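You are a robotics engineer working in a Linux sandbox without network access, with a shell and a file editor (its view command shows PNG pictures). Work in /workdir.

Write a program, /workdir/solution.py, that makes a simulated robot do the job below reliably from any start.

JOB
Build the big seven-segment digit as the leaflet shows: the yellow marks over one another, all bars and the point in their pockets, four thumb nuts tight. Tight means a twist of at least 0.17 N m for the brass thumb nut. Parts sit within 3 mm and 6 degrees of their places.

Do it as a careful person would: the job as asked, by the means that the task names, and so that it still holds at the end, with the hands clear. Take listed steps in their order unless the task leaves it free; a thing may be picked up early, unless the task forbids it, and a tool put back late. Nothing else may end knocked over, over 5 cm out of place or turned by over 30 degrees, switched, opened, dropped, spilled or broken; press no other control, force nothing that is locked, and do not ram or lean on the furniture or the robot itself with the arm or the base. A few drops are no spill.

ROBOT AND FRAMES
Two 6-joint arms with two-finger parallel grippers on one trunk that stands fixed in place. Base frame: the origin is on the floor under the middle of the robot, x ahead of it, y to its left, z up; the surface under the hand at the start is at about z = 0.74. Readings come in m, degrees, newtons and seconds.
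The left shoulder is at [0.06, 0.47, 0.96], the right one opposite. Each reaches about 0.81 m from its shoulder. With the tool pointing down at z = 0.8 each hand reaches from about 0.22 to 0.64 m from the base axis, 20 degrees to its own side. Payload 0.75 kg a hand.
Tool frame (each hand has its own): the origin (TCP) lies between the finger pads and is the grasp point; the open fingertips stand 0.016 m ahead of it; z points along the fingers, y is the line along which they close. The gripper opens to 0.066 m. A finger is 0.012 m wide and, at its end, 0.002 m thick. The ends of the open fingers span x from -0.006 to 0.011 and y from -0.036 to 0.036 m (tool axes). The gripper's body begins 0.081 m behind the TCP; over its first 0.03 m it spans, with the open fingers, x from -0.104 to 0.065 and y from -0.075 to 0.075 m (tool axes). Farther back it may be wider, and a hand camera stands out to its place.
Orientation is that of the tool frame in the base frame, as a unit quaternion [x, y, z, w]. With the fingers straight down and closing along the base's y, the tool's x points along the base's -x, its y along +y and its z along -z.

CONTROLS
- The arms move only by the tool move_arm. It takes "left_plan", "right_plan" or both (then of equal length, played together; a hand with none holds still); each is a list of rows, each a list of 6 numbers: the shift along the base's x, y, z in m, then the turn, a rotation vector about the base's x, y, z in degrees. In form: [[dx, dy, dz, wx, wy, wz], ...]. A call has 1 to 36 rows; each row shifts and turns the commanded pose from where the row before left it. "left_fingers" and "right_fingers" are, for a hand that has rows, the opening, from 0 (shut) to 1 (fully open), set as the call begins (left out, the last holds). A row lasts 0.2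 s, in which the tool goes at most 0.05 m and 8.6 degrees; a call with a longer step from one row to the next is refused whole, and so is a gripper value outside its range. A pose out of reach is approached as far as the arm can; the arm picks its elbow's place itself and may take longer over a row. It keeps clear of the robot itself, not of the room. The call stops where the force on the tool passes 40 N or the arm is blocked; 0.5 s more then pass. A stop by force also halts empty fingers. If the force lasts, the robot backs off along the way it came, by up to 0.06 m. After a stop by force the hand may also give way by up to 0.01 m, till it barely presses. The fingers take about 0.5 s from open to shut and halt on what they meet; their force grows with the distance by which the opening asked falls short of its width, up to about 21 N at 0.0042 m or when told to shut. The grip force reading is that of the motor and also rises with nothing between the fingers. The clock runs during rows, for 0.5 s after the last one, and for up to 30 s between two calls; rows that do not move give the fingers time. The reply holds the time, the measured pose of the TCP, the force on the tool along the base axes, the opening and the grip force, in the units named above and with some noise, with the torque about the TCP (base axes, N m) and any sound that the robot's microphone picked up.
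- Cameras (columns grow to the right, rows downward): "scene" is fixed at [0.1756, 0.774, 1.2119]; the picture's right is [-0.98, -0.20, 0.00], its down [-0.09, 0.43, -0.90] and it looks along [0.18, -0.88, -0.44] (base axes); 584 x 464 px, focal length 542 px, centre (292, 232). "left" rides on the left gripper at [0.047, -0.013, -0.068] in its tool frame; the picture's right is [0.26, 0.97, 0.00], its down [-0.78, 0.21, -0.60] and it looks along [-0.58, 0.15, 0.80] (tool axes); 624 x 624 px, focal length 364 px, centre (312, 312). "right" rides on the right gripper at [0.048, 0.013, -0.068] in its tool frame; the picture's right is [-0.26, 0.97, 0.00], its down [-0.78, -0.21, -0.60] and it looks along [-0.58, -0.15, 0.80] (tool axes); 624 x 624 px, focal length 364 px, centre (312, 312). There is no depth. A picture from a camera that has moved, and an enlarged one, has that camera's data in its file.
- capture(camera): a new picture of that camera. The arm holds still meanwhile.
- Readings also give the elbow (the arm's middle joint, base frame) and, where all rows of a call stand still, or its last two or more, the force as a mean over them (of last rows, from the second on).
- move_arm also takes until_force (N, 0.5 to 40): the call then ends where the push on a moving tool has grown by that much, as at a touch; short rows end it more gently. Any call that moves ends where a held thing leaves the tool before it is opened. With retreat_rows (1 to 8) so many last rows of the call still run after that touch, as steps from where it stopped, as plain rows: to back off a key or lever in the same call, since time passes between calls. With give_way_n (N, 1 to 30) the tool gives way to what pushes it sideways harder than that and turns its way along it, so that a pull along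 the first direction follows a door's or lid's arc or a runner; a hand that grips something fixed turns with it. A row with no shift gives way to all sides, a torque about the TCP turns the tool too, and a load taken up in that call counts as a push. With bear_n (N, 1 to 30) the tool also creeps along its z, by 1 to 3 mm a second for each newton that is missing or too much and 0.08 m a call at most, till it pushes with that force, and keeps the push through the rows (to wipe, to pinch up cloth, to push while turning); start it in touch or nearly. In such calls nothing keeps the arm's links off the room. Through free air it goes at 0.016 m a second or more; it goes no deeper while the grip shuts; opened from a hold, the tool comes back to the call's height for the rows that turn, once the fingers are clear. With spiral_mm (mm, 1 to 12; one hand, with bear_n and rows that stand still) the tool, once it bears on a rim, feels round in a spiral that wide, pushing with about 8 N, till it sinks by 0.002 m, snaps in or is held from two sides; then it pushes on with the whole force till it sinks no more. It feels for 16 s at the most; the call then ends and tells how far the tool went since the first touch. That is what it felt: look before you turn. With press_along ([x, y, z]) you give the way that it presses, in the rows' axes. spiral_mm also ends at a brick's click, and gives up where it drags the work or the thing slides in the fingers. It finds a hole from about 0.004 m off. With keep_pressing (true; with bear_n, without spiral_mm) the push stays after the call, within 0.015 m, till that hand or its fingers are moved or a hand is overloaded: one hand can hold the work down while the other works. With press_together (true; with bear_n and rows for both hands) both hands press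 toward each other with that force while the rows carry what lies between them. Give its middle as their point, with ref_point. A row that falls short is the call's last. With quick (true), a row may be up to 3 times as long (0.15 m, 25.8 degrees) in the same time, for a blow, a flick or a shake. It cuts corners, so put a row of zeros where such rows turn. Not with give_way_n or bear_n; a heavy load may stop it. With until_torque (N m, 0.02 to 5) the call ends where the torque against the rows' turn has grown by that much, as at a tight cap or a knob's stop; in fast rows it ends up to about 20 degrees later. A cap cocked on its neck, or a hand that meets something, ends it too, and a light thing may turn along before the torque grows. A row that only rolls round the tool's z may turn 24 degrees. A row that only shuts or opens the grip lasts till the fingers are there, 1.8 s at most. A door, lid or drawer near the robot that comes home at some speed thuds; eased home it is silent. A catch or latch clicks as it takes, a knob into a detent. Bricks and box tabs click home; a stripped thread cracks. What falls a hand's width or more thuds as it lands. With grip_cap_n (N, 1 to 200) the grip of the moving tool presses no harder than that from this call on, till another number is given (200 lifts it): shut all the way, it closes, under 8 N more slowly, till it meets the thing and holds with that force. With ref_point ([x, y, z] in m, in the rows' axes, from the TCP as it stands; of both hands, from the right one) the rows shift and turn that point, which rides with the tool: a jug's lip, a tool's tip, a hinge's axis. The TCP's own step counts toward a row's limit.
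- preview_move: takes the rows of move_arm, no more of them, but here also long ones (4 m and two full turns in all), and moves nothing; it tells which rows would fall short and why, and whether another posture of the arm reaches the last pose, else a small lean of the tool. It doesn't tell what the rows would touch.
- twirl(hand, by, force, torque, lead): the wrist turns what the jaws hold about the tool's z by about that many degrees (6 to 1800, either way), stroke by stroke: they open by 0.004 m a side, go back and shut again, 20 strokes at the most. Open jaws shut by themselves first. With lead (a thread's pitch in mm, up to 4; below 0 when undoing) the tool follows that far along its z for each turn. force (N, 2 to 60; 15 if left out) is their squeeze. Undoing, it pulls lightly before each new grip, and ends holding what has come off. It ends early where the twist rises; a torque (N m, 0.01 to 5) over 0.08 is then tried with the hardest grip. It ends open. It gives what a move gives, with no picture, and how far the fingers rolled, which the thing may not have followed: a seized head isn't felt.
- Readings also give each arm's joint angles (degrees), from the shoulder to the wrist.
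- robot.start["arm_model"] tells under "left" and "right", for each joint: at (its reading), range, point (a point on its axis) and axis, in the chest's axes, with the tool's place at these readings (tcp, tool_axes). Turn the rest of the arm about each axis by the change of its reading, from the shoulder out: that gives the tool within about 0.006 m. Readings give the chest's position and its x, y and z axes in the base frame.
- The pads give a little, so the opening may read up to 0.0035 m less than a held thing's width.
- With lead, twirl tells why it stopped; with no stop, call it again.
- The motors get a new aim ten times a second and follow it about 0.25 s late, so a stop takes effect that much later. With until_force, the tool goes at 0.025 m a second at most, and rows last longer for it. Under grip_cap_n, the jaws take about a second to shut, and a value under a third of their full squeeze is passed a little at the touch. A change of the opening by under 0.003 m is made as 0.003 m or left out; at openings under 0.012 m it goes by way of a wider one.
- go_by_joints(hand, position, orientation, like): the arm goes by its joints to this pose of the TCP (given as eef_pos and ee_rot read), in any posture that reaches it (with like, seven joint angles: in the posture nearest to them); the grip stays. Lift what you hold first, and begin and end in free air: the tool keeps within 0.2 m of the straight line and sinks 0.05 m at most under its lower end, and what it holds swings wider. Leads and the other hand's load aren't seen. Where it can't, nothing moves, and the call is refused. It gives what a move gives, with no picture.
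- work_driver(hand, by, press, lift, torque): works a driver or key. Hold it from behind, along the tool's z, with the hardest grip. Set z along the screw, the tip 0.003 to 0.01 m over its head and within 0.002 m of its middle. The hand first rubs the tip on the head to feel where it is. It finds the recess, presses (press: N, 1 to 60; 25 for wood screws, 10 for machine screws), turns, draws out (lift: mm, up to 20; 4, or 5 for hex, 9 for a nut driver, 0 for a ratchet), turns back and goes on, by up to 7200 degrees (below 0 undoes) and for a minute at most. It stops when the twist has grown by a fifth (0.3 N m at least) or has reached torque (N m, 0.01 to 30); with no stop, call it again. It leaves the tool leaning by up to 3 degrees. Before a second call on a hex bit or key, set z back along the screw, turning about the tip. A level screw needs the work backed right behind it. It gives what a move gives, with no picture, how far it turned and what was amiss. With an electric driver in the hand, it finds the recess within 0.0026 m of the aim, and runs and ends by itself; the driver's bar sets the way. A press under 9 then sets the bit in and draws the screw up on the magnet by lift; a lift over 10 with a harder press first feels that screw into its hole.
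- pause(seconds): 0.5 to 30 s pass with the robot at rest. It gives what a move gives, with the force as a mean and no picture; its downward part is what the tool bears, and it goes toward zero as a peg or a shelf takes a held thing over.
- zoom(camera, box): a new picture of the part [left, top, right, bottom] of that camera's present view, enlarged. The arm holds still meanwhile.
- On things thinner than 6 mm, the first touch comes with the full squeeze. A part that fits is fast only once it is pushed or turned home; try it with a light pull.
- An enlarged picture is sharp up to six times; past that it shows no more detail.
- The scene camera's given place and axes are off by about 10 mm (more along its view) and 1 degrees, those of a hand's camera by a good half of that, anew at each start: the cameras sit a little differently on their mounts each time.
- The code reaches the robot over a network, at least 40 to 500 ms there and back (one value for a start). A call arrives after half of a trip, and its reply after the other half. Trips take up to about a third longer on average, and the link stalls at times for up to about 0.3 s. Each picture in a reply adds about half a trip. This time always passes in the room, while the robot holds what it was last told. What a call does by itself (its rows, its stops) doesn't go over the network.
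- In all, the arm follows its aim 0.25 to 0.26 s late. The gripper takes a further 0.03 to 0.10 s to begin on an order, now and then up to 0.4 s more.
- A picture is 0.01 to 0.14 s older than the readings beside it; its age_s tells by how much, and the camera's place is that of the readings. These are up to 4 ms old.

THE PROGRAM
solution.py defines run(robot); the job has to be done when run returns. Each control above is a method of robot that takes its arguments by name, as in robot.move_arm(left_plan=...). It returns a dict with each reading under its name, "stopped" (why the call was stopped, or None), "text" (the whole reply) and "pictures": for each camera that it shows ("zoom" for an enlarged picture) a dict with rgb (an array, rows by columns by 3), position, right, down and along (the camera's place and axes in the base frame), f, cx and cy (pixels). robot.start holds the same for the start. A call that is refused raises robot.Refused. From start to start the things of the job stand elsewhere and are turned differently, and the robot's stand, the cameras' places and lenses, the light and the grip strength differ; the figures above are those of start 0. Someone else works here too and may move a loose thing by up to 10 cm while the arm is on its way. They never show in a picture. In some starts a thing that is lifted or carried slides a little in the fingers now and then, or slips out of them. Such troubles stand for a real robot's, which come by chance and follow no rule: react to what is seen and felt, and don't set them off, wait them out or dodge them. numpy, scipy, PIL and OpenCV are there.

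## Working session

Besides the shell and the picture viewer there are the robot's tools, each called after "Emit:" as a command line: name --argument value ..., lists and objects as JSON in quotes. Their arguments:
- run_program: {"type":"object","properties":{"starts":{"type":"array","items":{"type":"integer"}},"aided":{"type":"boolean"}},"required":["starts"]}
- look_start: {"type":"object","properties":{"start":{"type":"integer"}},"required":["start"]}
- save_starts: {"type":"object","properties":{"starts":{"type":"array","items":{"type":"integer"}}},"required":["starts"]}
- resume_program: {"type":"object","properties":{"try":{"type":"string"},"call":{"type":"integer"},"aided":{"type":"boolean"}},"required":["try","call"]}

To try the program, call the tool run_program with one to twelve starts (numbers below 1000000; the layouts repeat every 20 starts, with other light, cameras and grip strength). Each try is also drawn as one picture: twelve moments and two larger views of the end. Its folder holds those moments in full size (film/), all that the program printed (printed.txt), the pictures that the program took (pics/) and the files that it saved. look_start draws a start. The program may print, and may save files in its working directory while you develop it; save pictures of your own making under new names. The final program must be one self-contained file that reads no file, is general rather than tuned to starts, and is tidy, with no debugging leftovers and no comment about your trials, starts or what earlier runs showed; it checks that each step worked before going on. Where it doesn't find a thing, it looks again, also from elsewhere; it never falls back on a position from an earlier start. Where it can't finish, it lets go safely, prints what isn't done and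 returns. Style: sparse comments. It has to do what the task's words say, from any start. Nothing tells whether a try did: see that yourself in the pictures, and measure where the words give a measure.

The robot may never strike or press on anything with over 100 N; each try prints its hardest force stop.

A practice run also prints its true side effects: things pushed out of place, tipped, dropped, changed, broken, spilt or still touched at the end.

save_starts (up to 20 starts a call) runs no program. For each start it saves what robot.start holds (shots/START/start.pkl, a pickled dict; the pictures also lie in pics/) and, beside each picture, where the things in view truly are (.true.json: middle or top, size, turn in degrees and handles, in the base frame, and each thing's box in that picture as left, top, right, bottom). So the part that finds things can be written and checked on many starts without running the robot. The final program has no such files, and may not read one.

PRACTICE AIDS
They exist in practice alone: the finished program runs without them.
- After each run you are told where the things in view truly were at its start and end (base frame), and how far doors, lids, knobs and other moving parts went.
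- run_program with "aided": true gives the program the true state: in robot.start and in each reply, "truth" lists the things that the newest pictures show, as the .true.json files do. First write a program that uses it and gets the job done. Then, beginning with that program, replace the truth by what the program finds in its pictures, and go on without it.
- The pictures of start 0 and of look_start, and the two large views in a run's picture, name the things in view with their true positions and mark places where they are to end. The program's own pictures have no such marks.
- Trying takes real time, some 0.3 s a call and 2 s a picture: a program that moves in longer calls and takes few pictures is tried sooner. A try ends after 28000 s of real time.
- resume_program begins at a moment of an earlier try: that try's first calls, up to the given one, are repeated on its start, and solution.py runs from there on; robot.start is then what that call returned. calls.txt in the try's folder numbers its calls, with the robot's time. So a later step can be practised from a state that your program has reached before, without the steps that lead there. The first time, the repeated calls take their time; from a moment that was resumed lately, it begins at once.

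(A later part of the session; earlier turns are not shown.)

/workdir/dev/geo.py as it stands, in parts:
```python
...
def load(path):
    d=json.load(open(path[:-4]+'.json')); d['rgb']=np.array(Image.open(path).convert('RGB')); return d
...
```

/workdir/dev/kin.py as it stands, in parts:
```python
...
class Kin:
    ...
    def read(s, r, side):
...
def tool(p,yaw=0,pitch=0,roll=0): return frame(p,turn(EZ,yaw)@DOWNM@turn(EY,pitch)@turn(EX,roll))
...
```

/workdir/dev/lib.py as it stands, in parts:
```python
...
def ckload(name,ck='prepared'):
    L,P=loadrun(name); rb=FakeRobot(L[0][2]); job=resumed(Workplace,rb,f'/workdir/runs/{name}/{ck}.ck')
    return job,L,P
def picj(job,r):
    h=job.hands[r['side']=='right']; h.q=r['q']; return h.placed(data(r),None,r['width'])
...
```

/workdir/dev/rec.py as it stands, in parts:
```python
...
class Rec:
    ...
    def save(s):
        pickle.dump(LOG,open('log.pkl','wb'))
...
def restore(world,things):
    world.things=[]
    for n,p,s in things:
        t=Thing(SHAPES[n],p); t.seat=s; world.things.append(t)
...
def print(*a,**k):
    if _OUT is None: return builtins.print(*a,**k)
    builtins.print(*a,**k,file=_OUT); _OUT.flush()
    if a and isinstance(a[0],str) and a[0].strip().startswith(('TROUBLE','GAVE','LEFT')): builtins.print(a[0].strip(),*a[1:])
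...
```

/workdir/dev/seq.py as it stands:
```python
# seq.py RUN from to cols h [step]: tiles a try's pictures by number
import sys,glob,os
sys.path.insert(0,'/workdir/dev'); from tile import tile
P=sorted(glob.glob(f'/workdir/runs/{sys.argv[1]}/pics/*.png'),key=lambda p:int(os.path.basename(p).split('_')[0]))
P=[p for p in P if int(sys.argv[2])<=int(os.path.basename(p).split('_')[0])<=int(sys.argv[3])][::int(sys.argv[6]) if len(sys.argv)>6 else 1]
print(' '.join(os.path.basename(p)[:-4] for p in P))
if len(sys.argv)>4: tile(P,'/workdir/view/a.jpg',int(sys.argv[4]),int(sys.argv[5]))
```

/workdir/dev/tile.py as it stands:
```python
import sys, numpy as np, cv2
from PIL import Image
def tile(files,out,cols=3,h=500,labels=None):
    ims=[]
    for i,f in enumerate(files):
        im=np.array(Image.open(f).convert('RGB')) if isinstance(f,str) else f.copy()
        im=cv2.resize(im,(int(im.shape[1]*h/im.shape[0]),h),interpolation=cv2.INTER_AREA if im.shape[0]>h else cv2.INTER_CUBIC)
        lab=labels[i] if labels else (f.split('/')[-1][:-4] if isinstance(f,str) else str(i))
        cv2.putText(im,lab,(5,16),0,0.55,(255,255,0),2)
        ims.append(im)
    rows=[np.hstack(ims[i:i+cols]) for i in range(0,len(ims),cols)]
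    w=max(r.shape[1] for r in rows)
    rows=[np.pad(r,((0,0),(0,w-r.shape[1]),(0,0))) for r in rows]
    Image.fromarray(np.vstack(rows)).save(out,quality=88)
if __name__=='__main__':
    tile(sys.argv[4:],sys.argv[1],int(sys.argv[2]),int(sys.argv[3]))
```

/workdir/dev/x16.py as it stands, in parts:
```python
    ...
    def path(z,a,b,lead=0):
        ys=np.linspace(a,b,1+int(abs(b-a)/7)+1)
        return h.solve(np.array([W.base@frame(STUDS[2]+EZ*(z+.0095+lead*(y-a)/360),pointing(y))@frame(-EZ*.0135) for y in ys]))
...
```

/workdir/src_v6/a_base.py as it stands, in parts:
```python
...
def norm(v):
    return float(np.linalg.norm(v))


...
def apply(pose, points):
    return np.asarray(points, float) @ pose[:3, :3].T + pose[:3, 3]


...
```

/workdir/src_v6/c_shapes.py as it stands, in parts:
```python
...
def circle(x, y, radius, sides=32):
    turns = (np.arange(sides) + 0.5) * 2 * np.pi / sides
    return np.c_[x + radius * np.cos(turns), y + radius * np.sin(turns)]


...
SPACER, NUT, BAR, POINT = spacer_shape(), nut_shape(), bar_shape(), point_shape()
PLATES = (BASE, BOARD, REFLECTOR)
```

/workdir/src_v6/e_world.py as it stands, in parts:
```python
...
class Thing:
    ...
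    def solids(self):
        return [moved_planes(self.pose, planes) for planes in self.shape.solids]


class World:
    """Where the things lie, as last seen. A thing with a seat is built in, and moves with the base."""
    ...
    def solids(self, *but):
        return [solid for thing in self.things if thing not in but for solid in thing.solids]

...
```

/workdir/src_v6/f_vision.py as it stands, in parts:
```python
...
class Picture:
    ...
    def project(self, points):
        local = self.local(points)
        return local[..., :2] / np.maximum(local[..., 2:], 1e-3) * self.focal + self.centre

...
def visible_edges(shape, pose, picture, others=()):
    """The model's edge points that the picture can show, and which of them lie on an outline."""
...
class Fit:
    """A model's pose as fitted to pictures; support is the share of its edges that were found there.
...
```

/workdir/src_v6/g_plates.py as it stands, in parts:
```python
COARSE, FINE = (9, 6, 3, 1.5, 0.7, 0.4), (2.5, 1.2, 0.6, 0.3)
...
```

View /workdir/view/a.jpg

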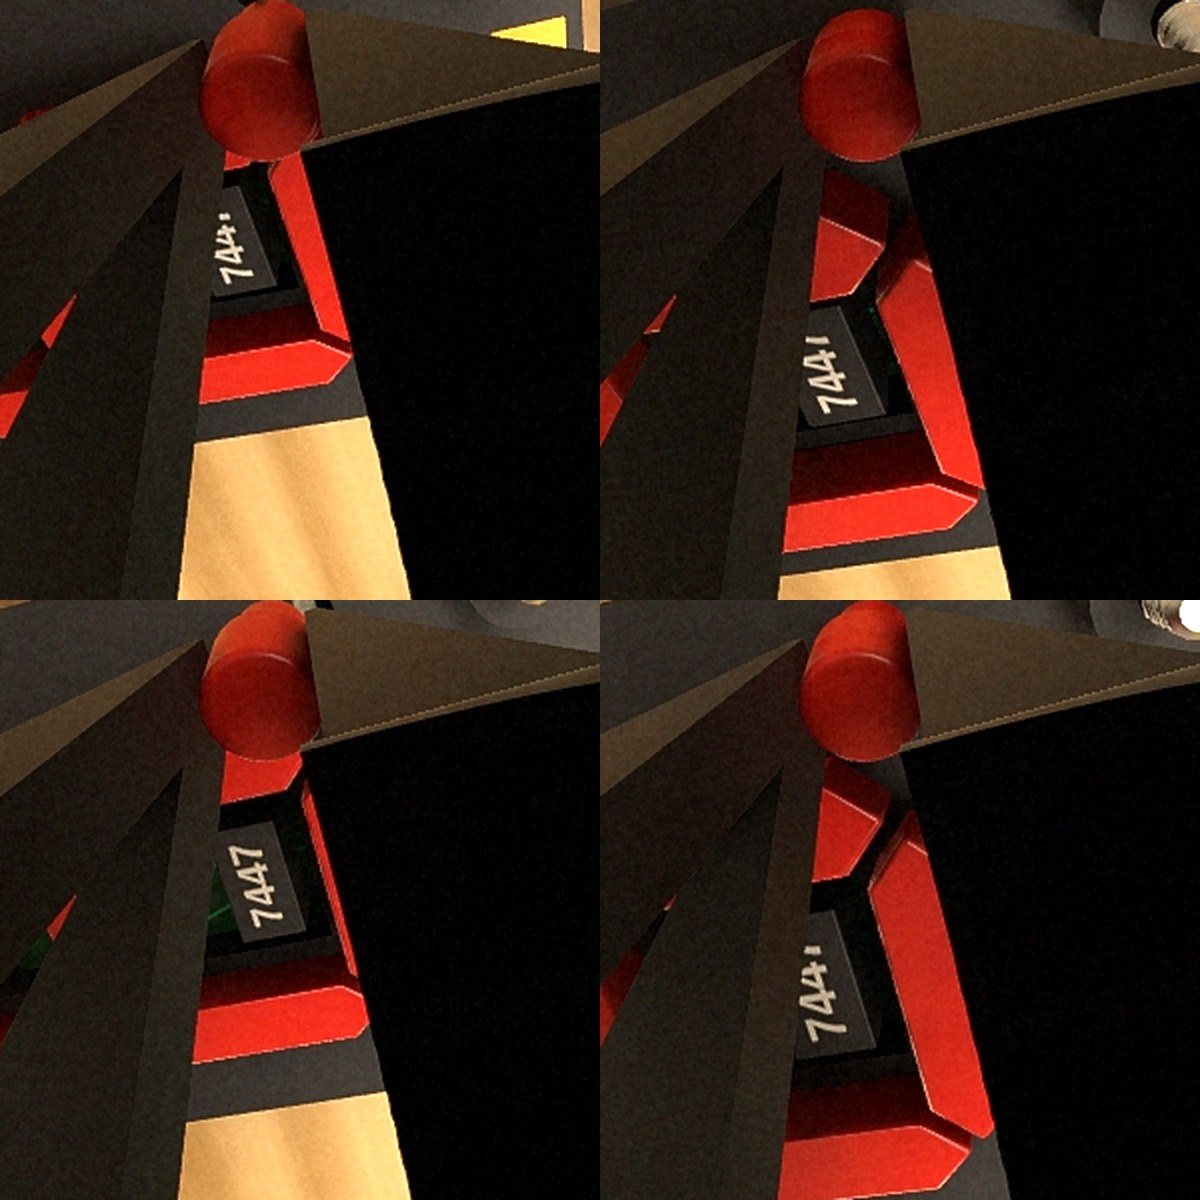

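```bash
cd /workdir && for r in 033 037 039 040; do for d in runs/${r}_*; do awk -v d=${d#runs/} '/^point/{f=1; printf "%s ", d; print; next} f&&/^  /{print; next} {f=0}' $d/out.txt | tr '\n' ' ' | sed -E 's/pick s[0-9.]+ \[[^]]*\] err \[[^]]*\]//g; s/base s[0-9.]+ n[0-9]+ \[[^]]*\]//g; s/point \[-56.0, -48.0\] c[0-9]+//g; s/  +/ /g' | cut -c1-330; echo; done; done | grep -v '^$' | head -50
```

```text
033_start301 right final 0.0 tilt 0 0,0 w12.1/33 grip s0.77 n36 [0.1 -0.1 0.6 -0.8 1.9 -0.0] |in [-0.0 -0.3 -1.3 0.7 -0.4 0.2] grip s0.84 n27 [0.6 0.1 -1.1 -0.0 0.0 0.0] off [0.5 0.1 -2.3 0.7 -0.5 0.2] sits s0.89 n53 [-0.7 -0.2 -0.6 -0.3 0.5 -0.1] checkpoint step5 call 699 
033_start302 right final 0.0 tilt 0 0,0 w12.6/34 grip s0.79 n38 [-1.0 -0.5 1.6 -0.1 1.9 -0.0] |in [-0.4 -0.8 -0.2 -0.1 -0.4 -0.2] grip s0.85 n27 [0.3 0.1 -0.5 0.2 0.4 -0.0] off [-0.1 -0.6 -0.7 0.3 -0.5 -0.2] sits s0.80 n38 [-0.8 0.2 -0.4 -0.8 2.2 -0.0] checkpoint step5 call 621 
033_start304 right final 0.0 tilt 0 0,0 w12.4/27 grip s0.74 n33 [-0.8 0.1 1.2 -0.8 1.6 0.0] |in [0.5 -0.3 -0.5 1.1 -0.3 0.3] grip s0.91 n29 [0.6 0.2 0.1 -0.6 3.1 0.0] off [0.6 0.3 -0.4 4.1 -1.0 0.3] sits s0.89 n41 [-0.8 -0.5 -2.0 -1.7 2.7 -0.1] checkpoint step5 call 694 
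033_start305 right final 0.0 tilt 0 0,0 w12.8/21 grip s0.77 n37 [-0.3 0.1 0.7 -0.2 1.2 -0.0] |in [0.9 1.0 1.1 0.4 -0.6 -0.0] grip s0.92 n22 [-0.1 -0.3 0.4 1.0 0.5 -0.1] off [1.2 1.2 1.5 -0.1 -1.6 -0.1] sits s0.82 n39 [-0.5 0.6 -0.5 1.9 -0.9 0.1] checkpoint step5 call 674 
033_start307 right final 0.0 tilt 0 0,0 w12.5/33 grip s0.74 n33 [-0.5 -0.6 1.7 -0.2 2.1 0.0] |in [-0.2 -1.9 -0.6 0.0 0.2 0.1] grip s0.86 n28 [1.0 0.4 -0.8 -1.1 2.9 0.0] off [0.6 -1.2 -1.4 1.9 -2.2 0.1] sits s0.85 n41 [-1.3 0.8 0.2 -2.5 2.0 -0.1] checkpoint step5 call 593 
033_start308 right final 0.0 tilt 0 0,0 w12.5/24 grip s0.68 n32 [-0.2 -0.3 0.4 0.9 -1.5 -0.0] |in [-0.4 0.3 -1.0 0.3 -0.0 0.2] grip s0.88 n23 [-0.5 -0.3 0.8 -0.4 -0.1 0.0] off [-0.8 -0.1 -0.2 0.0 -0.4 0.2] sits s0.90 n41 [-0.4 -0.2 -1.9 -2.4 2.4 -0.1] checkpoint step5 call 580 
033_start310 right final 0.1 tilt 0 8,7 w12.7/21 grip s0.71 n36 [0.9 -0.5 0.4 1.2 2.3 -0.1] |in [0.2 -1.2 -1.3 0.5 -0.1 -0.5] grip s0.76 n26 [0.6 0.1 0.3 -1.1 2.9 0.2] off [0.2 -0.7 -0.9 3.4 -1.2 -0.5] sits s0.95 n44 [-0.8 0.1 -1.8 -2.7 1.7 0.2] checkpoint step5 call 722 
033_start312 right final 0.0 tilt 0 0,0 w12.4/34 grip s0.67 n30 [-2.6 -0.4 -0.2 0.7 -0.2 -0.0] |in [-0.3 -1.0 -0.1 0.6 -0.2 0.3] grip s0.85 n19 [-3.3 -0.3 2.1 -0.4 -5.3 -0.0] off [-0.6 -4.2 2.0 -4.8 -0.6 0.3] again grip s0.70 n32 [2.8 0.3 -0.6 -1.6 6.2 -0.1] |in [0.4 -0.4 -1.2 0.4 -0.3 0.1] grip s0.73 n27 [0.8 0.4 -0.7 -1.3 2.0 
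033_start315 right final 0.0 tilt 0 0,0 w12.1/30 grip s0.58 n25 [-0.4 -0.7 0.4 0.2 2.1 -0.0] |in [-0.1 0.2 -1.2 0.3 -0.6 0.1] grip s0.80 n18 [-0.2 -0.2 1.5 -0.7 2.6 0.0] off [-0.3 -0.1 0.3 2.6 -1.9 0.1] sits s0.84 n39 [-0.4 -0.5 -0.8 -1.6 1.4 0.0] checkpoint step5 call 727 
033_start317 right final 0.0 tilt 0 0,0 w12.5/30 grip s0.70 n31 [0.5 -0.1 -0.0 -0.5 1.5 0.1] |in [0.0 0.1 -0.2 0.3 -0.0 0.1] grip s0.81 n16 [-0.2 -0.1 1.1 -0.4 2.2 -0.0] off [-0.2 -0.2 0.9 2.4 -1.0 0.1] sits s0.85 n39 [-0.7 -0.4 -0.7 -1.1 1.8 -0.2] checkpoint step5 call 679 
033_start319 right final 0.0 tilt 0 0,0 w12.5/28 grip s0.68 n29 [-0.5 -0.5 2.4 0.2 2.4 -0.0] |in [-0.7 0.1 -0.7 0.2 -0.1 -0.1] grip s0.99 n18 [-0.5 -0.2 1.9 -0.7 2.6 0.1] off [-0.4 0.6 1.2 -2.0 1.3 -0.0] sits s0.84 n39 [0.9 0.5 -1.6 0.8 -1.0 0.0] checkpoint step5 call 630 
037_start503 right final 0.0 tilt 0 0,0 w12.4/33 grip s0.85 n38 [-0.7 -0.5 0.9 -0.3 0.6 -0.0] |in [0.0 -0.6 -1.2 0.0 -0.1 -0.3] grip s0.93 n30 [-0.1 -0.2 0.4 0.5 0.8 -0.0] off [0.2 -0.6 -0.7 -0.8 -0.7 -0.3] sits s0.96 n46 [0.9 1.3 -0.1 1.2 -0.6 -0.0] checkpoint step5 call 651 
037_start504 right final 0.0 tilt 0 0,0 w12.6/22 grip s0.74 n34 [-1.0 -0.3 1.7 -1.0 1.6 0.0] |in [-0.5 -0.5 -0.4 0.6 -0.4 0.2] grip s0.91 n30 [0.2 0.1 0.2 0.3 1.3 -0.0] off [-0.3 -0.4 -0.3 1.7 -1.2 0.2] sits s0.88 n41 [-0.4 -0.6 -0.8 -1.3 2.9 -0.1] checkpoint step5 call 599 
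037_start506 right final 0.0 tilt 0 0,0 w12.6/22 grip s0.75 n35 [-1.0 -0.3 0.6 -1.5 0.9 0.0] |in [-0.2 -0.0 -0.8 0.6 -0.5 0.3] grip s0.87 n30 [-0.0 0.1 -0.2 0.2 0.1 -0.0] off [-0.1 -0.1 -1.0 0.8 -0.5 0.3] sits s0.83 n49 [-0.0 0.1 0.2 -0.1 -0.5 0.0] checkpoint step5 call 655 
037_start507 right final 0.0 tilt 0 0,0 w12.6/26 grip s0.74 n39 [0.3 -0.2 0.6 -1.6 2.3 0.1] |in [-0.3 0.0 -0.9 0.7 -0.4 0.1] grip s0.73 n27 [0.8 0.4 -0.4 -0.8 2.1 0.0] off [0.1 0.8 -1.3 2.8 -1.2 0.2] sits s0.90 n42 [-0.7 -0.8 -0.8 -1.5 1.1 -0.3] checkpoint step5 call 586 
037_start509 right final 0.0 tilt 0 0,0 w12.6/26 grip s0.77 n37 [-0.4 -0.1 1.1 -0.9 2.4 -0.0] |in [-0.2 -0.5 -0.1 0.0 -0.3 -0.0] grip s0.83 n28 [0.5 0.3 0.3 -0.1 2.4 -0.0] off [0.2 -0.1 0.3 2.3 -1.0 -0.0] sits s0.90 n41 [-0.2 -0.0 -1.2 -1.9 1.1 -0.1] checkpoint step5 call 625 
037_start511 right final 0.0 tilt 0 0,0 w12.8/24 grip s0.86 n43 [-1.1 0.2 0.1 -1.0 -0.2 -0.0] [-1.3 -1.2,-1.7][-2.0 -0.1,0.3][-1.4 -0.4,-1.8][-1.4 -1.1,-1.5][-1.4 -1.0,-1.5][-1.6 -0.0,-2.2][-1.4 -0.8,-0.7][-1.5 -0.1,-2.1] again grip s0.81 n36 [0.0 -0.1 -0.2 0.5 -0.2 -0.0] |in [-0.4 1.0 -1.1 0.4 -0.8 0.2] grip s0.89 n30 [-0.1 -0.
037_start512 right final 0.0 tilt 0 0,0 w12.1/29 grip s0.75 n33 [-0.3 0.2 0.1 -1.3 1.2 0.0] |in [0.2 0.5 -0.5 0.2 -0.2 0.3] grip s0.80 n26 [0.6 0.2 0.3 -0.4 3.3 -0.0] off [0.6 1.0 -0.2 3.3 -1.4 0.3] sits s0.88 n40 [-0.5 -0.7 -1.5 -1.2 2.1 -0.0] checkpoint step5 call 653 
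037_start513 right final 0.0 tilt 0 0,0 w12.4/27 grip s0.79 n36 [0.8 -0.2 3.1 1.7 1.7 -0.2] [-1.1 -1.3,-1.9][-2.4 -0.4,0.2]|in [0.3 1.8 0.0 0.8 -0.7 0.1] grip s0.94 n18 [0.2 -0.4 0.4 1.0 1.2 0.0] off [0.6 1.6 0.4 -0.4 -1.7 0.1] sits s0.86 n39 [0.2 -0.4 -1.8 2.0 0.2 0.1] checkpoint step5 call 575 
037_start514 right final 0.0 tilt 0 0,0 w12.4/26 grip s0.79 n35 [0.3 0.1 0.2 -0.5 0.2 -0.0] |in [-0.1 -0.4 -0.4 0.2 -0.1 0.1] grip s0.86 n18 [-0.6 -0.1 1.3 0.7 1.1 -0.0] off [0.0 0.2 0.9 -0.9 -0.8 0.1] sits s0.97 n46 [0.4 1.1 -0.3 1.2 -0.7 0.0] checkpoint step5 call 665 
037_start516 right final 0.0 tilt 0 0,0 w12.4/33 grip s0.61 n28 [0.3 -0.4 1.1 -0.4 2.0 0.0] |in [-0.2 -0.4 -0.8 0.9 0.0 -0.1] grip s0.84 n29 [0.8 0.2 -0.3 -1.2 3.1 0.0] off [0.1 0.3 -1.1 3.6 -1.9 -0.0] sits s0.91 n53 [-0.0 -0.5 1.5 1.3 -0.3 0.0] checkpoint step5 call 657 
037_start517 right final 0.0 tilt 0 0,0 w12.4/27 grip s0.67 n32 [0.3 0.3 0.0 -0.2 1.1 0.0] |in [0.9 0.2 -0.5 0.1 -0.0 -0.1] grip s0.82 n26 [0.7 0.2 0.3 -0.8 3.7 0.0] off [1.2 0.8 -0.1 3.5 -1.7 -0.1] sits s0.85 n41 [-0.5 -1.2 0.4 -1.5 1.2 -0.0] checkpoint step5 call 669 
037_start518 right final 0.0 tilt 0 0,0 w12.7/25 grip s0.75 n35 [-1.0 -0.4 3.0 -0.7 1.4 -0.0] |in [0.2 0.2 0.2 0.6 -0.9 -0.1] grip s0.89 n24 [-0.5 0.1 0.6 -0.6 -0.4 0.0] off [-0.1 -0.2 0.8 -0.1 -1.1 -0.1] sits s0.91 n42 [-1.0 -0.9 -1.6 -1.1 2.9 0.1] checkpoint step5 call 820 
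039_start612 right final 0.0 tilt 0 0,0 w12.5/23 grip s0.57 n26 [0.4 -0.6 -0.4 0.6 2.0 -0.0] |in [0.6 0.0 -1.2 0.2 -0.6 -0.1] grip s0.87 n21 [-0.5 -0.4 2.6 -0.4 2.9 0.0] off [0.1 -0.5 1.4 2.9 -1.8 -0.1] sits s0.78 n36 [-1.1 -0.2 -1.0 -1.3 1.7 0.0] checkpoint step5 call 645 
039_start613 right final 0.0 tilt 0 0,0 w12.4/33 grip s0.78 n36 [-0.6 0.2 0.2 -0.9 1.9 0.0] |in [-0.9 0.1 -1.1 0.5 -0.4 0.0] grip s0.90 n29 [0.6 0.2 -1.0 -0.2 0.2 0.0] off [-0.3 0.4 -2.0 0.5 -0.7 0.0] sits s0.86 n38 [-0.1 -0.5 -2.7 -1.5 2.7 0.1] checkpoint step5 call 563 
039_start614 right final 0.0 tilt 0 0,0 w12.2/21 grip s0.69 n32 [1.2 0.4 -0.8 -0.2 1.4 -0.0] |in [0.1 -0.3 -1.3 -0.0 -0.1 -0.1] grip s0.85 n19 [-0.2 -0.2 1.9 -0.2 2.4 0.0] off [-0.2 -0.4 0.7 1.9 -1.5 -0.1] sits s0.88 n41 [-0.1 0.1 -1.2 -1.9 2.0 0.0] checkpoint step5 call 610 
039_start615 right final 0.0 tilt 0 0,0 w12.1/33 grip s0.77 n34 [-0.7 -0.1 1.5 -0.4 1.9 0.0] |in [-0.3 -0.1 -1.2 -0.1 -0.2 0.5] grip s0.84 n25 [0.5 0.1 0.5 -0.3 3.2 -0.0] off [-0.3 0.4 -0.7 3.0 -0.5 0.5] sits s0.92 n41 [-0.1 0.4 -2.6 -1.9 1.6 -0.1] checkpoint step5 call 689 
039_start616 right final 0.0 tilt 0 0,0 w12.6/34 grip s0.84 n42 [-0.5 -0.5 0.7 -0.1 0.4 0.0] |in [0.5 0.2 -0.4 0.8 -0.2 0.1] grip s0.91 n24 [-0.8 -0.4 1.2 1.0 0.4 -0.0] off [0.9 1.1 0.8 0.5 -1.1 0.1] sits s0.96 n44 [-0.1 0.2 -1.9 2.0 -0.3 -0.1] checkpoint step5 call 575 
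039_start617 right final 0.0 tilt 0 0,0 w12.6/30 grip s0.71 n33 [-0.0 -0.1 -1.2 -0.8 -0.7 -0.0] |in [-0.2 0.5 -0.9 0.6 -0.7 -0.0] grip s0.88 n25 [0.1 -0.1 1.3 -1.2 4.2 -0.0] off [-0.3 0.6 0.3 4.3 -3.0 0.0] sits s0.89 n39 [-0.4 -0.0 -2.9 -1.8 2.1 -0.0] checkpoint step5 call 656 
039_start618 right final 0.0 tilt 0 0,0 w12.4/27 grip s0.74 n36 [-1.0 -0.2 0.4 -1.3 1.6 0.0] |in [0.6 0.4 -1.0 0.7 -0.1 -0.1] grip s0.90 n30 [0.6 0.3 0.2 -0.7 3.0 -0.0] off [1.0 0.8 -0.8 3.4 -1.4 -0.0] sits s0.84 n37 [-0.3 -0.2 -3.4 -1.0 1.4 -0.0] checkpoint step5 call 572 
039_start619 right final 0.0 tilt 0 0,0 w12.4/33 grip s0.63 n31 [1.3 -0.3 -1.0 -0.1 3.0 -0.0] |in [-0.1 -0.6 -0.6 0.0 -0.2 -0.1] grip s0.79 n19 [0.1 -0.3 1.4 -0.7 2.0 0.0] off [-0.4 -0.4 0.8 1.3 -1.9 -0.1] sits s0.84 n39 [-0.4 0.5 -1.4 -1.7 2.0 0.0] checkpoint step5 call 642 
039_start623 right final 0.0 tilt 0 0,0 w12.4/33 grip s0.74 n35 [-0.2 -0.5 -0.1 0.5 1.4 0.0] |in [-0.1 -0.1 -0.6 0.3 -0.4 -0.0] grip s0.85 n30 [0.6 0.1 0.4 -1.1 3.5 0.1] off [0.1 0.4 -0.2 3.4 -2.3 0.0] sits s0.82 n36 [-0.7 -0.2 -2.4 -2.0 1.4 0.1] checkpoint step5 call 571 
039_start624 right final 0.0 tilt 0 0,0 w12.2/33 grip s0.80 n36 [-1.0 -0.4 1.0 0.6 2.0 -0.0] [-2.4 -1.4,-1.2]|in [-0.4 0.9 -0.2 0.2 -0.3 0.2] grip s0.95 n21 [-0.4 -0.2 0.5 0.6 -0.4 -0.0] off [-0.0 1.3 0.3 0.4 -1.0 0.2] sits s0.89 n39 [0.4 0.1 -2.4 2.3 -1.1 -0.1] checkpoint step5 call 639 
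039_start626 right final 0.0 tilt 0 0,0 w12.5/21 grip s0.75 n35 [-0.7 -0.4 0.8 -0.9 2.4 0.0] |in [0.3 -0.7 -1.1 0.5 -0.8 -0.0] grip s0.80 n28 [0.8 0.3 -0.2 -0.8 2.4 0.0] off [0.8 0.0 -1.3 2.7 -2.2 0.0] sits s0.85 n38 [-0.5 -0.1 -2.8 -1.6 1.4 0.0] checkpoint step5 call 652 
039_start630 right final 0.1 tilt 0 8,7 w12.5/33 grip s0.87 n39 [0.8 -0.2 -0.5 0.3 1.2 0.0] |in [0.3 0.5 -1.2 -0.3 -0.2 0.2] grip s0.98 n33 [0.1 -0.1 -0.2 0.1 -0.0 0.0] off [0.4 0.3 -1.4 -0.3 -0.3 0.2] sits s0.90 n41 [0.1 0.0 -1.0 1.9 -0.2 -0.0] checkpoint step5 call 714 
040_start603 right final 0.0 tilt 0 0,0 w12.3/32 grip s0.78 n34 [-0.7 -0.2 0.3 -0.3 1.1 -0.0] |in [-0.3 -0.2 -1.2 0.3 -0.0 0.1] grip s0.84 n23 [0.5 0.1 0.4 -1.1 3.2 0.0] off [-0.1 0.3 -0.7 3.1 -1.9 0.1] sits s0.88 n41 [-0.1 0.1 -1.9 -1.3 1.4 -0.0] checkpoint step5 call 597 
040_start604 right final 0.0 tilt 0 0,0 w12.2/22 grip s0.67 n29 [1.2 0.1 1.3 0.2 2.2 -0.0] |in [0.6 0.2 -1.3 0.8 -0.6 0.0] grip s0.80 n23 [-0.0 -0.4 1.0 -0.2 1.9 0.0] off [0.2 0.1 -0.3 2.7 -0.8 0.0] sits s0.88 n39 [-0.6 -0.0 -2.1 -1.5 1.2 0.0] checkpoint step5 call 608 
040_start607 right final 0.0 tilt 0 0,0 w12.4/26 grip s0.68 n31 [-0.7 0.4 0.9 -0.6 1.8 -0.0] |in [0.2 0.1 -0.7 0.2 -0.3 0.1] grip s0.73 n23 [0.9 0.0 -0.4 -0.6 2.6 0.0] off [0.2 0.9 -1.1 2.9 -0.9 0.1] sits s0.78 n37 [-0.2 -0.4 0.1 -0.8 0.4 0.0] checkpoint step5 call 588 
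040_start614 right final 0.0 tilt 0 0,0 w12.5/20 grip s0.73 n33 [-0.0 0.3 1.7 -1.0 2.7 0.0] |in [-0.1 -0.4 -0.9 0.3 -0.6 -0.1] grip s0.91 n30 [0.6 0.0 -0.5 0.0 1.8 -0.0] off [0.4 0.0 -1.5 1.6 -1.9 -0.1] sits s0.84 n39 [-0.3 -0.4 -1.7 -1.3 2.2 -0.0] checkpoint step5 call 628 
040_start626 right final 0.0 tilt 0 0,0 w12.6/21 grip s0.75 n38 [-2.2 -0.6 -0.3 -1.4 2.1 0.0] |in [0.1 -1.2 0.1 0.3 -0.3 -0.4] grip s0.81 n29 [0.8 0.4 -0.5 -0.8 1.5 0.0] off [0.7 -0.5 -0.4 1.6 -1.5 -0.4] sits s0.88 n39 [-0.6 0.0 -2.3 -1.7 1.5 0.1] checkpoint step5 call 1711 
040_start703 right final 0.0 tilt 0 0,0 w12.2/31 grip s0.67 n30 [-0.7 -0.6 -0.4 -0.3 0.5 -0.0] |in [-0.3 -0.4 0.6 0.5 -0.3 0.1] grip s0.77 n19 [-0.4 -0.1 0.8 -0.3 0.8 0.0] off [-0.5 -0.8 1.3 1.1 -0.8 0.1] sits s0.88 n39 [-0.4 0.4 -2.5 -1.7 0.9 -0.1] checkpoint step5 call 693 
040_start710 right final 0.1 tilt 0 8,7 w12.5/30 grip s0.74 n36 [1.0 0.2 2.2 0.0 1.2 -0.1] |in [0.1 0.3 -0.8 -0.1 -0.3 -0.3] grip s0.83 n32 [-0.1 -0.3 0.3 0.9 0.7 -0.0] off [0.4 0.3 -0.5 -0.8 -1.2 -0.4] sits s0.90 n41 [-0.1 0.2 -0.9 1.4 -0.6 -0.0] checkpoint step5 call 742 
040_start712 right final 0.0 tilt 0 0,0 w12.0/33 grip s0.67 n29 [-0.8 -0.4 1.1 -0.5 1.9 0.0] |in [-0.1 0.4 -1.2 0.3 -1.1 -0.0] grip s0.81 n27 [0.6 0.0 0.4 -0.5 3.1 0.0] off [-0.0 0.9 -0.9 3.3 -1.6 -0.1] sits s0.83 n38 [-0.3 -0.3 -1.6 -1.3 0.6 -0.1] checkpoint step5 call 624 
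040_start715 right final 0.0 tilt 0 0,0 w12.4/33 grip s0.83 n35 [-0.8 -0.6 1.8 0.2 0.7 -0.0] |in [-0.1 0.2 -1.2 0.2 -0.0 -0.2] grip s0.96 n28 [-0.1 -0.4 0.6 1.3 1.2 -0.0] off [0.3 0.3 -0.6 -1.0 -1.3 -0.2] sits s0.97 n43 [0.3 0.1 -3.0 1.7 0.1 -0.0] checkpoint step5 call 682 
040_start716 right final 0.0 tilt 0 0,0 w12.2/33 grip s0.84 n37 [-1.7 -0.4 1.0 -0.4 1.0 0.0] |in [-0.3 0.6 -0.9 -0.3 0.1 0.3] grip s0.97 n30 [-0.0 -0.3 0.3 0.9 0.5 -0.0] off [0.0 0.6 -0.6 -0.8 -0.8 0.3] sits s0.92 n41 [0.5 -0.1 -2.9 1.5 -0.1 0.0] checkpoint step5 call 634 
040_start717 right final 0.0 tilt 0 0,0 w12.5/29 grip s0.74 n34 [-0.3 0.2 1.8 -1.4 3.1 0.0] |in [0.8 -0.9 -0.9 0.8 -0.5 0.3] grip s0.82 n27 [1.0 0.3 -0.8 -0.2 1.7 -0.0] off [1.1 0.1 -1.7 2.5 -0.6 0.3] sits s0.93 n41 [-0.4 0.1 -3.5 -2.7 1.3 0.0] checkpoint step5 call 621 
040_start719 right final 0.0 tilt 0 0,0 w12.4/25 grip s0.72 n32 [-1.6 -0.3 -1.8 0.9 -0.6 0.0] |in [0.8 -0.2 -0.6 0.4 -0.3 0.1] grip s0.74 n18 [-0.4 -0.3 0.8 0.1 0.4 0.0] off [0.5 -0.7 0.3 0.8 -0.2 0.1] sits s0.90 n38 [-0.4 0.1 -4.6 -1.8 0.2 0.2] sits s0.86 n41 [-0.2 -0.4 1.8 1.0 -0.5 -0.0] checkpoint step5 call 690 
```

```bash
cd /workdir && cat > dev/t_point.py <<'E'
import sys; sys.path.insert(0,'/workdir/dev')
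exec(open('/workdir/dev/lib.py').read())
def heldpics(name,kind):
    job,L,P=ckload(name,'step5'); out=[]
    for r in P:
        if r.get('held') and r['held'][0]==kind:
            p=picj(job,r); W=World(); restore(W,r['things'])
            k=min(range(len(W.things)),key=lambda i:(W.things[i].shape.name!=kind or W.things[i].seat is not None)*9+norm(W.things[i].middle-p.tool[:3,3])*(W.things[i].seat is None)*0)
            W.things=[t for t in W.things if t.seat is not None or t.shape in PLATES]
            out.append((p,r['held'][1],W.solids(),W))
    return out
if __name__=='__main__':
    ims=[]
    for name in sys.argv[1:]:
        for p,g,others,W in heldpics(name,'point')[:2]:
            f=Fit(POINT,[p],p.tool@g,(1,.5,1,1,1.2,1),FINE,others,p.tool[:3,:3])
            c=p.project(apply(p.tool@g,POINT.middle)).astype(int); x0,y0=c-60; K=4
            im=cv2.resize(np.clip(p.rgb[y0:y0+120,x0:x0+120]*1.6,0,255).astype('u1'),None,fx=K,fy=K,interpolation=cv2.INTER_CUBIC)
            for pose,col in ((p.tool@g,(0,255,255)),(f.pose,(0,255,0))):
                ch,o=visible_edges(POINT,pose,p,others)
                for u in (p.project(apply(pose,POINT.points[ch]))-(x0,y0)+.5)*K-.5: cv2.circle(im,(int(u[0]),int(u[1])),1,col,-1)
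            ims.append(im)
    Image.fromarray(np.vstack([np.hstack(ims[i:i+4]) for i in range(0,len(ims),4)])).save('/workdir/view/a.jpg',quality=90)
E
cd dev && python3 t_point.py 039_start612 040_start712 033_start312 039_start630
```

```text
(no output)
```

View /workdir/view/a.jpg

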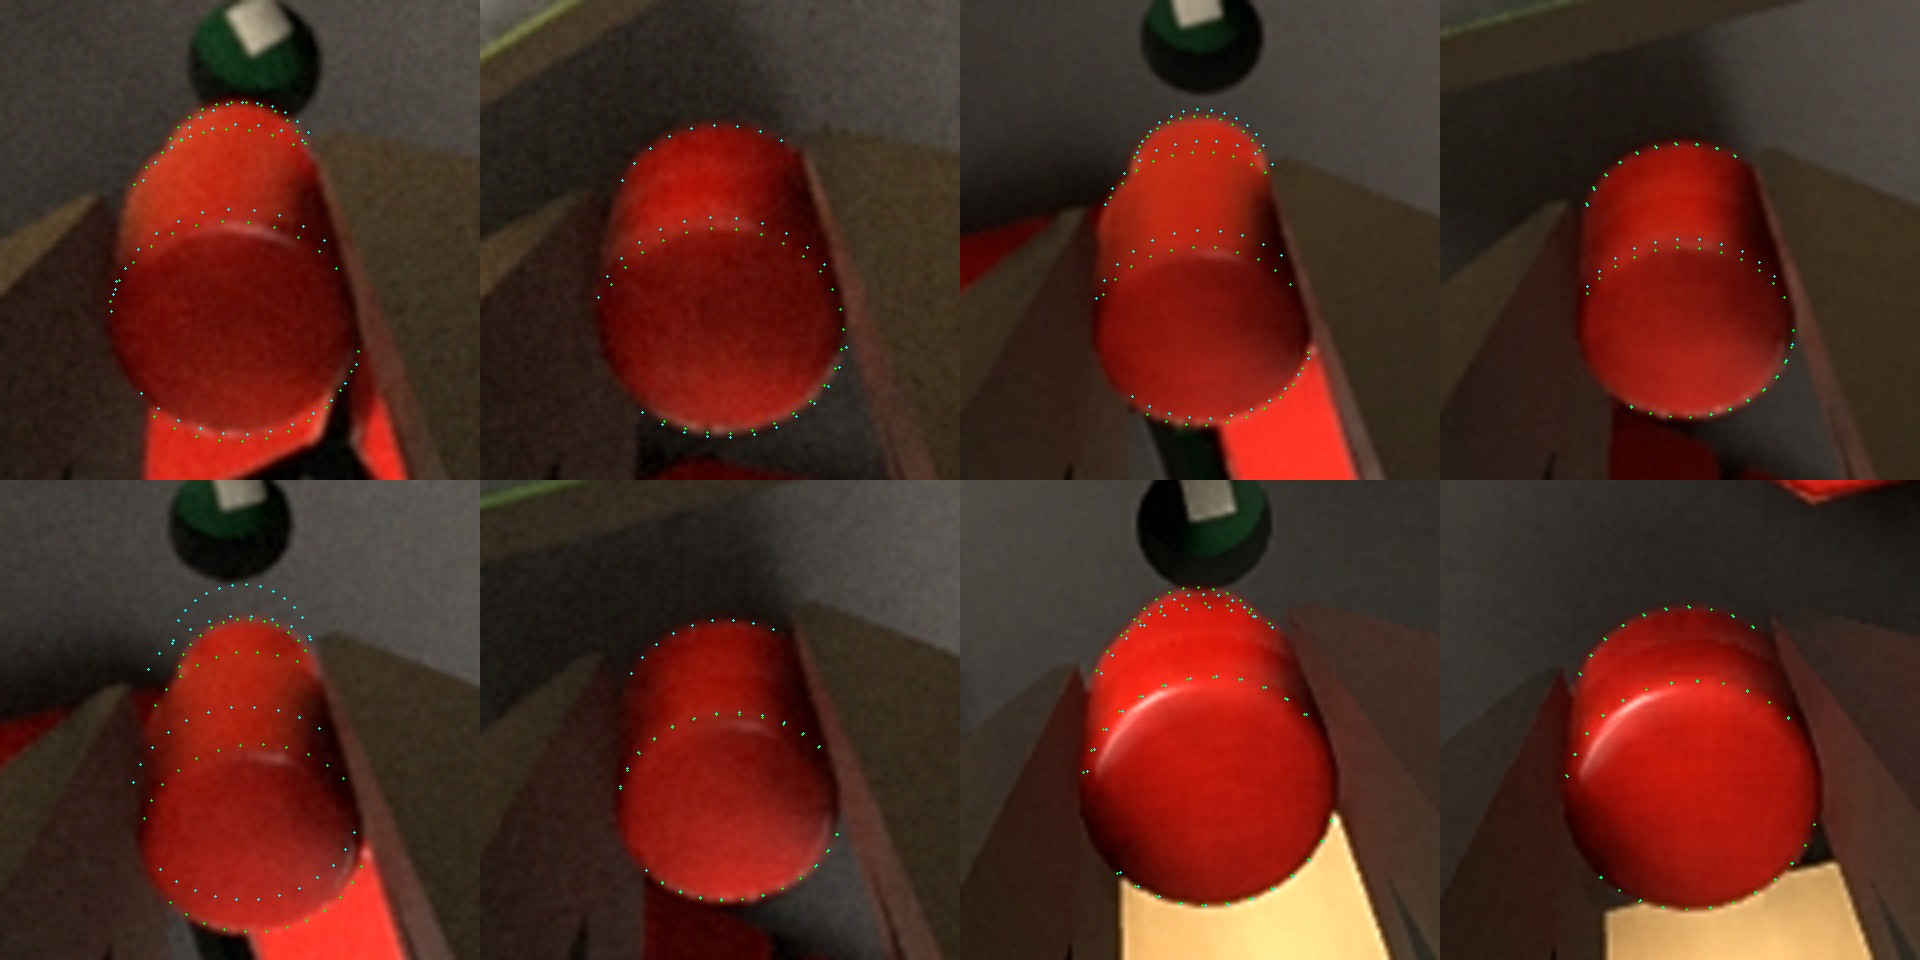

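```bash
cd /workdir && python3 dev/seq.py 042_start744 640 3300; python3 - <<'E'
import glob,json,os
P=sorted(glob.glob('/workdir/runs/042_start744/pics/*.json'),key=lambda p:int(os.path.basename(p).split('_')[0]))
for p in P:
    n=int(os.path.basename(p).split('_')[0])
    if 660<=n<=3200:
        j=json.load(open(p)); print(os.path.basename(p)[:-5],[round(x,3) for x in j['position']],[round(x,2) for x in j['along']])
E
```

```text
664_right 670_right 673_right 676_zoom 679_zoom 690_right 961_right 1233_right 1556_right 1562_right 1567_right 1569_zoom 1571_zoom 1582_right 1943_right 2223_right 2423_right 2430_right 2435_right 2437_zoom 2439_zoom 2450_right 2543_right 2546_right 2597_right 2600_right 2603_zoom 2605_zoom 2616_right 2785_right 2788_right 2791_zoom 2793_zoom 2804_right 2952_right 2955_right 2958_zoom 2960_zoom 2971_right 3017_right 3020_right 3023_zoom 3025_zoom 3036_right 3081_right 3084_right 3095_right 3098_right 3101_zoom 3103_zoom 3115_right 3145_right 3148_right 3151_zoom 3153_zoom 3165_right 3183_right 3186_right 3189_zoom 3191_zoom 3201_right 3214_right 3217_right 3222_zoom 3228_right 3233_left 3235_zoom 3238_zoom 3250_left 3284_left 3288_left 3291_left
664_right [0.51, -0.014, 0.895] [-0.26, -0.27, -0.93]
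670_right [0.511, -0.013, 0.885] [-0.26, -0.27, -0.93]
673_right [0.516, -0.009, 0.937] [-0.24, -0.25, -0.94]
676_zoom [0.51, -0.277, 0.91] [0.25, -0.09, -0.97]
679_zoom [0.484, -0.3, 0.9] [0.14, 0.17, -0.98]
690_right [0.566, -0.043, 0.94] [-0.22, 0.01, -0.98]
961_right [0.57, -0.042, 0.936] [-0.22, -0.0, -0.98]
1233_right [0.57, -0.04, 0.935] [-0.22, -0.02, -0.97]
1556_right [0.477, -0.168, 0.906] [-0.19, -0.05, -0.98]
1562_right [0.476, -0.169, 0.865] [-0.21, -0.06, -0.98]
1567_right [0.48, -0.102, 1.052] [0.01, 0.02, -1.0]
1569_zoom [0.484, -0.167, 0.918] [-0.14, -0.21, -0.97]
1571_zoom [0.478, -0.172, 0.916] [-0.2, -0.01, -0.98]
1582_right [0.57, -0.042, 0.938] [-0.22, 0.0, -0.98]
1943_right [0.57, -0.041, 0.933] [-0.22, -0.02, -0.97]
2223_right [0.569, -0.038, 0.938] [-0.22, -0.03, -0.98]
2423_right [0.509, -0.157, 0.911] [-0.1, -0.12, -0.99]
2430_right [0.51, -0.157, 0.871] [-0.11, -0.14, -0.98]
2435_right [0.48, -0.069, 1.059] [0.16, -0.07, -0.99]
2437_zoom [0.518, -0.156, 0.92] [0.03, -0.22, -0.98]
2439_zoom [0.521, -0.173, 0.917] [-0.19, 0.03, -0.98]
2450_right [0.572, -0.055, 0.942] [-0.2, 0.13, -0.97]
2543_right [0.575, -0.057, 0.914] [-0.24, 0.14, -0.96]
2546_right [0.572, -0.054, 0.932] [-0.21, 0.13, -0.97]
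2597_right [0.573, -0.055, 0.902] [-0.23, 0.13, -0.96]
2600_right [0.576, -0.054, 0.95] [-0.23, 0.14, -0.96]
2603_zoom [0.458, -0.274, 0.914] [0.24, -0.1, -0.96]
2605_zoom [0.473, -0.28, 0.913] [-0.21, -0.25, -0.94]
2616_right [0.511, -0.013, 0.933] [-0.24, -0.27, -0.93]
2785_right [0.511, -0.011, 0.898] [-0.25, -0.3, -0.92]
2788_right [0.512, -0.009, 0.944] [-0.25, -0.29, -0.92]
2791_zoom [0.398, -0.271, 0.909] [0.28, -0.04, -0.96]
2793_zoom [0.379, -0.34, 0.895] [0.21, 0.61, -0.76]
2804_right [0.453, 0.009, 0.92] [-0.26, -0.49, -0.83]
2952_right [0.452, 0.013, 0.887] [-0.24, -0.52, -0.82]
2955_right [0.456, 0.018, 0.937] [-0.23, -0.51, -0.83]
2958_zoom [0.502, -0.353, 0.907] [0.29, -0.02, -0.96]
2960_zoom [0.481, -0.375, 0.901] [0.16, 0.16, -0.97]
2971_right [0.519, -0.025, 0.922] [-0.14, 0.25, -0.96]
3017_right [0.522, -0.025, 0.887] [-0.15, 0.23, -0.96]
3020_right [0.523, -0.021, 0.933] [-0.16, 0.23, -0.96]
3023_zoom [0.562, -0.323, 0.901] [-0.13, 0.33, -0.94]
3025_zoom [0.532, -0.315, 0.906] [0.32, -0.1, -0.94]
3036_right [0.542, -0.079, 0.933] [-0.38, 0.27, -0.89]
3081_right [0.542, -0.078, 0.9] [-0.38, 0.24, -0.89]
3084_right [0.544, -0.08, 0.917] [-0.41, 0.25, -0.88]
3095_right [0.546, -0.08, 0.887] [-0.43, 0.26, -0.86]
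3098_right [0.55, -0.077, 0.943] [-0.43, 0.26, -0.87]
3101_zoom [0.407, -0.37, 0.905] [0.03, 0.33, -0.94]
3103_zoom [0.377, -0.393, 0.902] [0.18, 0.4, -0.9]
3115_right [0.487, -0.024, 0.917] [-0.4, 0.25, -0.88]
3145_right [0.49, -0.022, 0.885] [-0.42, 0.24, -0.88]
3148_right [0.491, -0.019, 0.932] [-0.42, 0.24, -0.88]
3151_zoom [0.46, -0.38, 0.906] [-0.03, 0.34, -0.94]
3153_zoom [0.441, -0.341, 0.902] [0.15, -0.51, -0.85]
3165_right [0.511, -0.078, 0.914] [-0.61, 0.26, -0.75]
3183_right [0.51, -0.078, 0.878] [-0.63, 0.26, -0.74]
3186_right [0.512, -0.077, 0.924] [-0.63, 0.25, -0.74]
3189_zoom [0.54, -0.356, 0.905] [0.29, 0.15, -0.95]
3191_zoom [0.518, -0.405, 0.893] [0.45, 0.45, -0.77]
```

```bash
cd /workdir && python3 - <<'E'
from PIL import Image
import numpy as np
ims=[]
for n in (690,961,1582,2450,2543,2597):
    im=Image.open(f'runs/042_start744/pics/{n}_right.png').convert('RGB').crop((110,60,510,460)).resize((560,560),Image.LANCZOS)
    ims.append(np.clip(np.array(im)*1.3,0,255).astype('u1'))
Image.fromarray(np.vstack([np.hstack(ims[:3]),np.hstack(ims[3:])])).save('view/a.jpg',quality=85)
E
awk '$1>=620 && $1<=680 {printf "%s ", $2}' runs/042_start744/calls.txt
```

```text
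1023.7 1024.7 1024.8 1025.9 1028.1 1028.2 1029.3 1034.7 1034.8 1041.1 1041.2 1042.2 1043.4 1044.4 1045.4 1046.4 1047.4 1048.4 1050.6 1058.6 1063.0 1063.1 1064.4 1065.4 1066.6 1067.5 1068.9 1069.9 1070.8 1072.0 1073.1 1074.1 1075.1 1076.1 1077.2 1078.1 1079.2 1080.2 1081.2 1082.2 1083.2 1084.2 1085.2 1086.2 1087.4 1088.4 1089.4 1090.4 1091.6 1092.6 1093.8 1094.8 1095.8 1096.8 1097.9 1098.9 1099.9 1100.8 1101.8 1103.1 1104.2 
```

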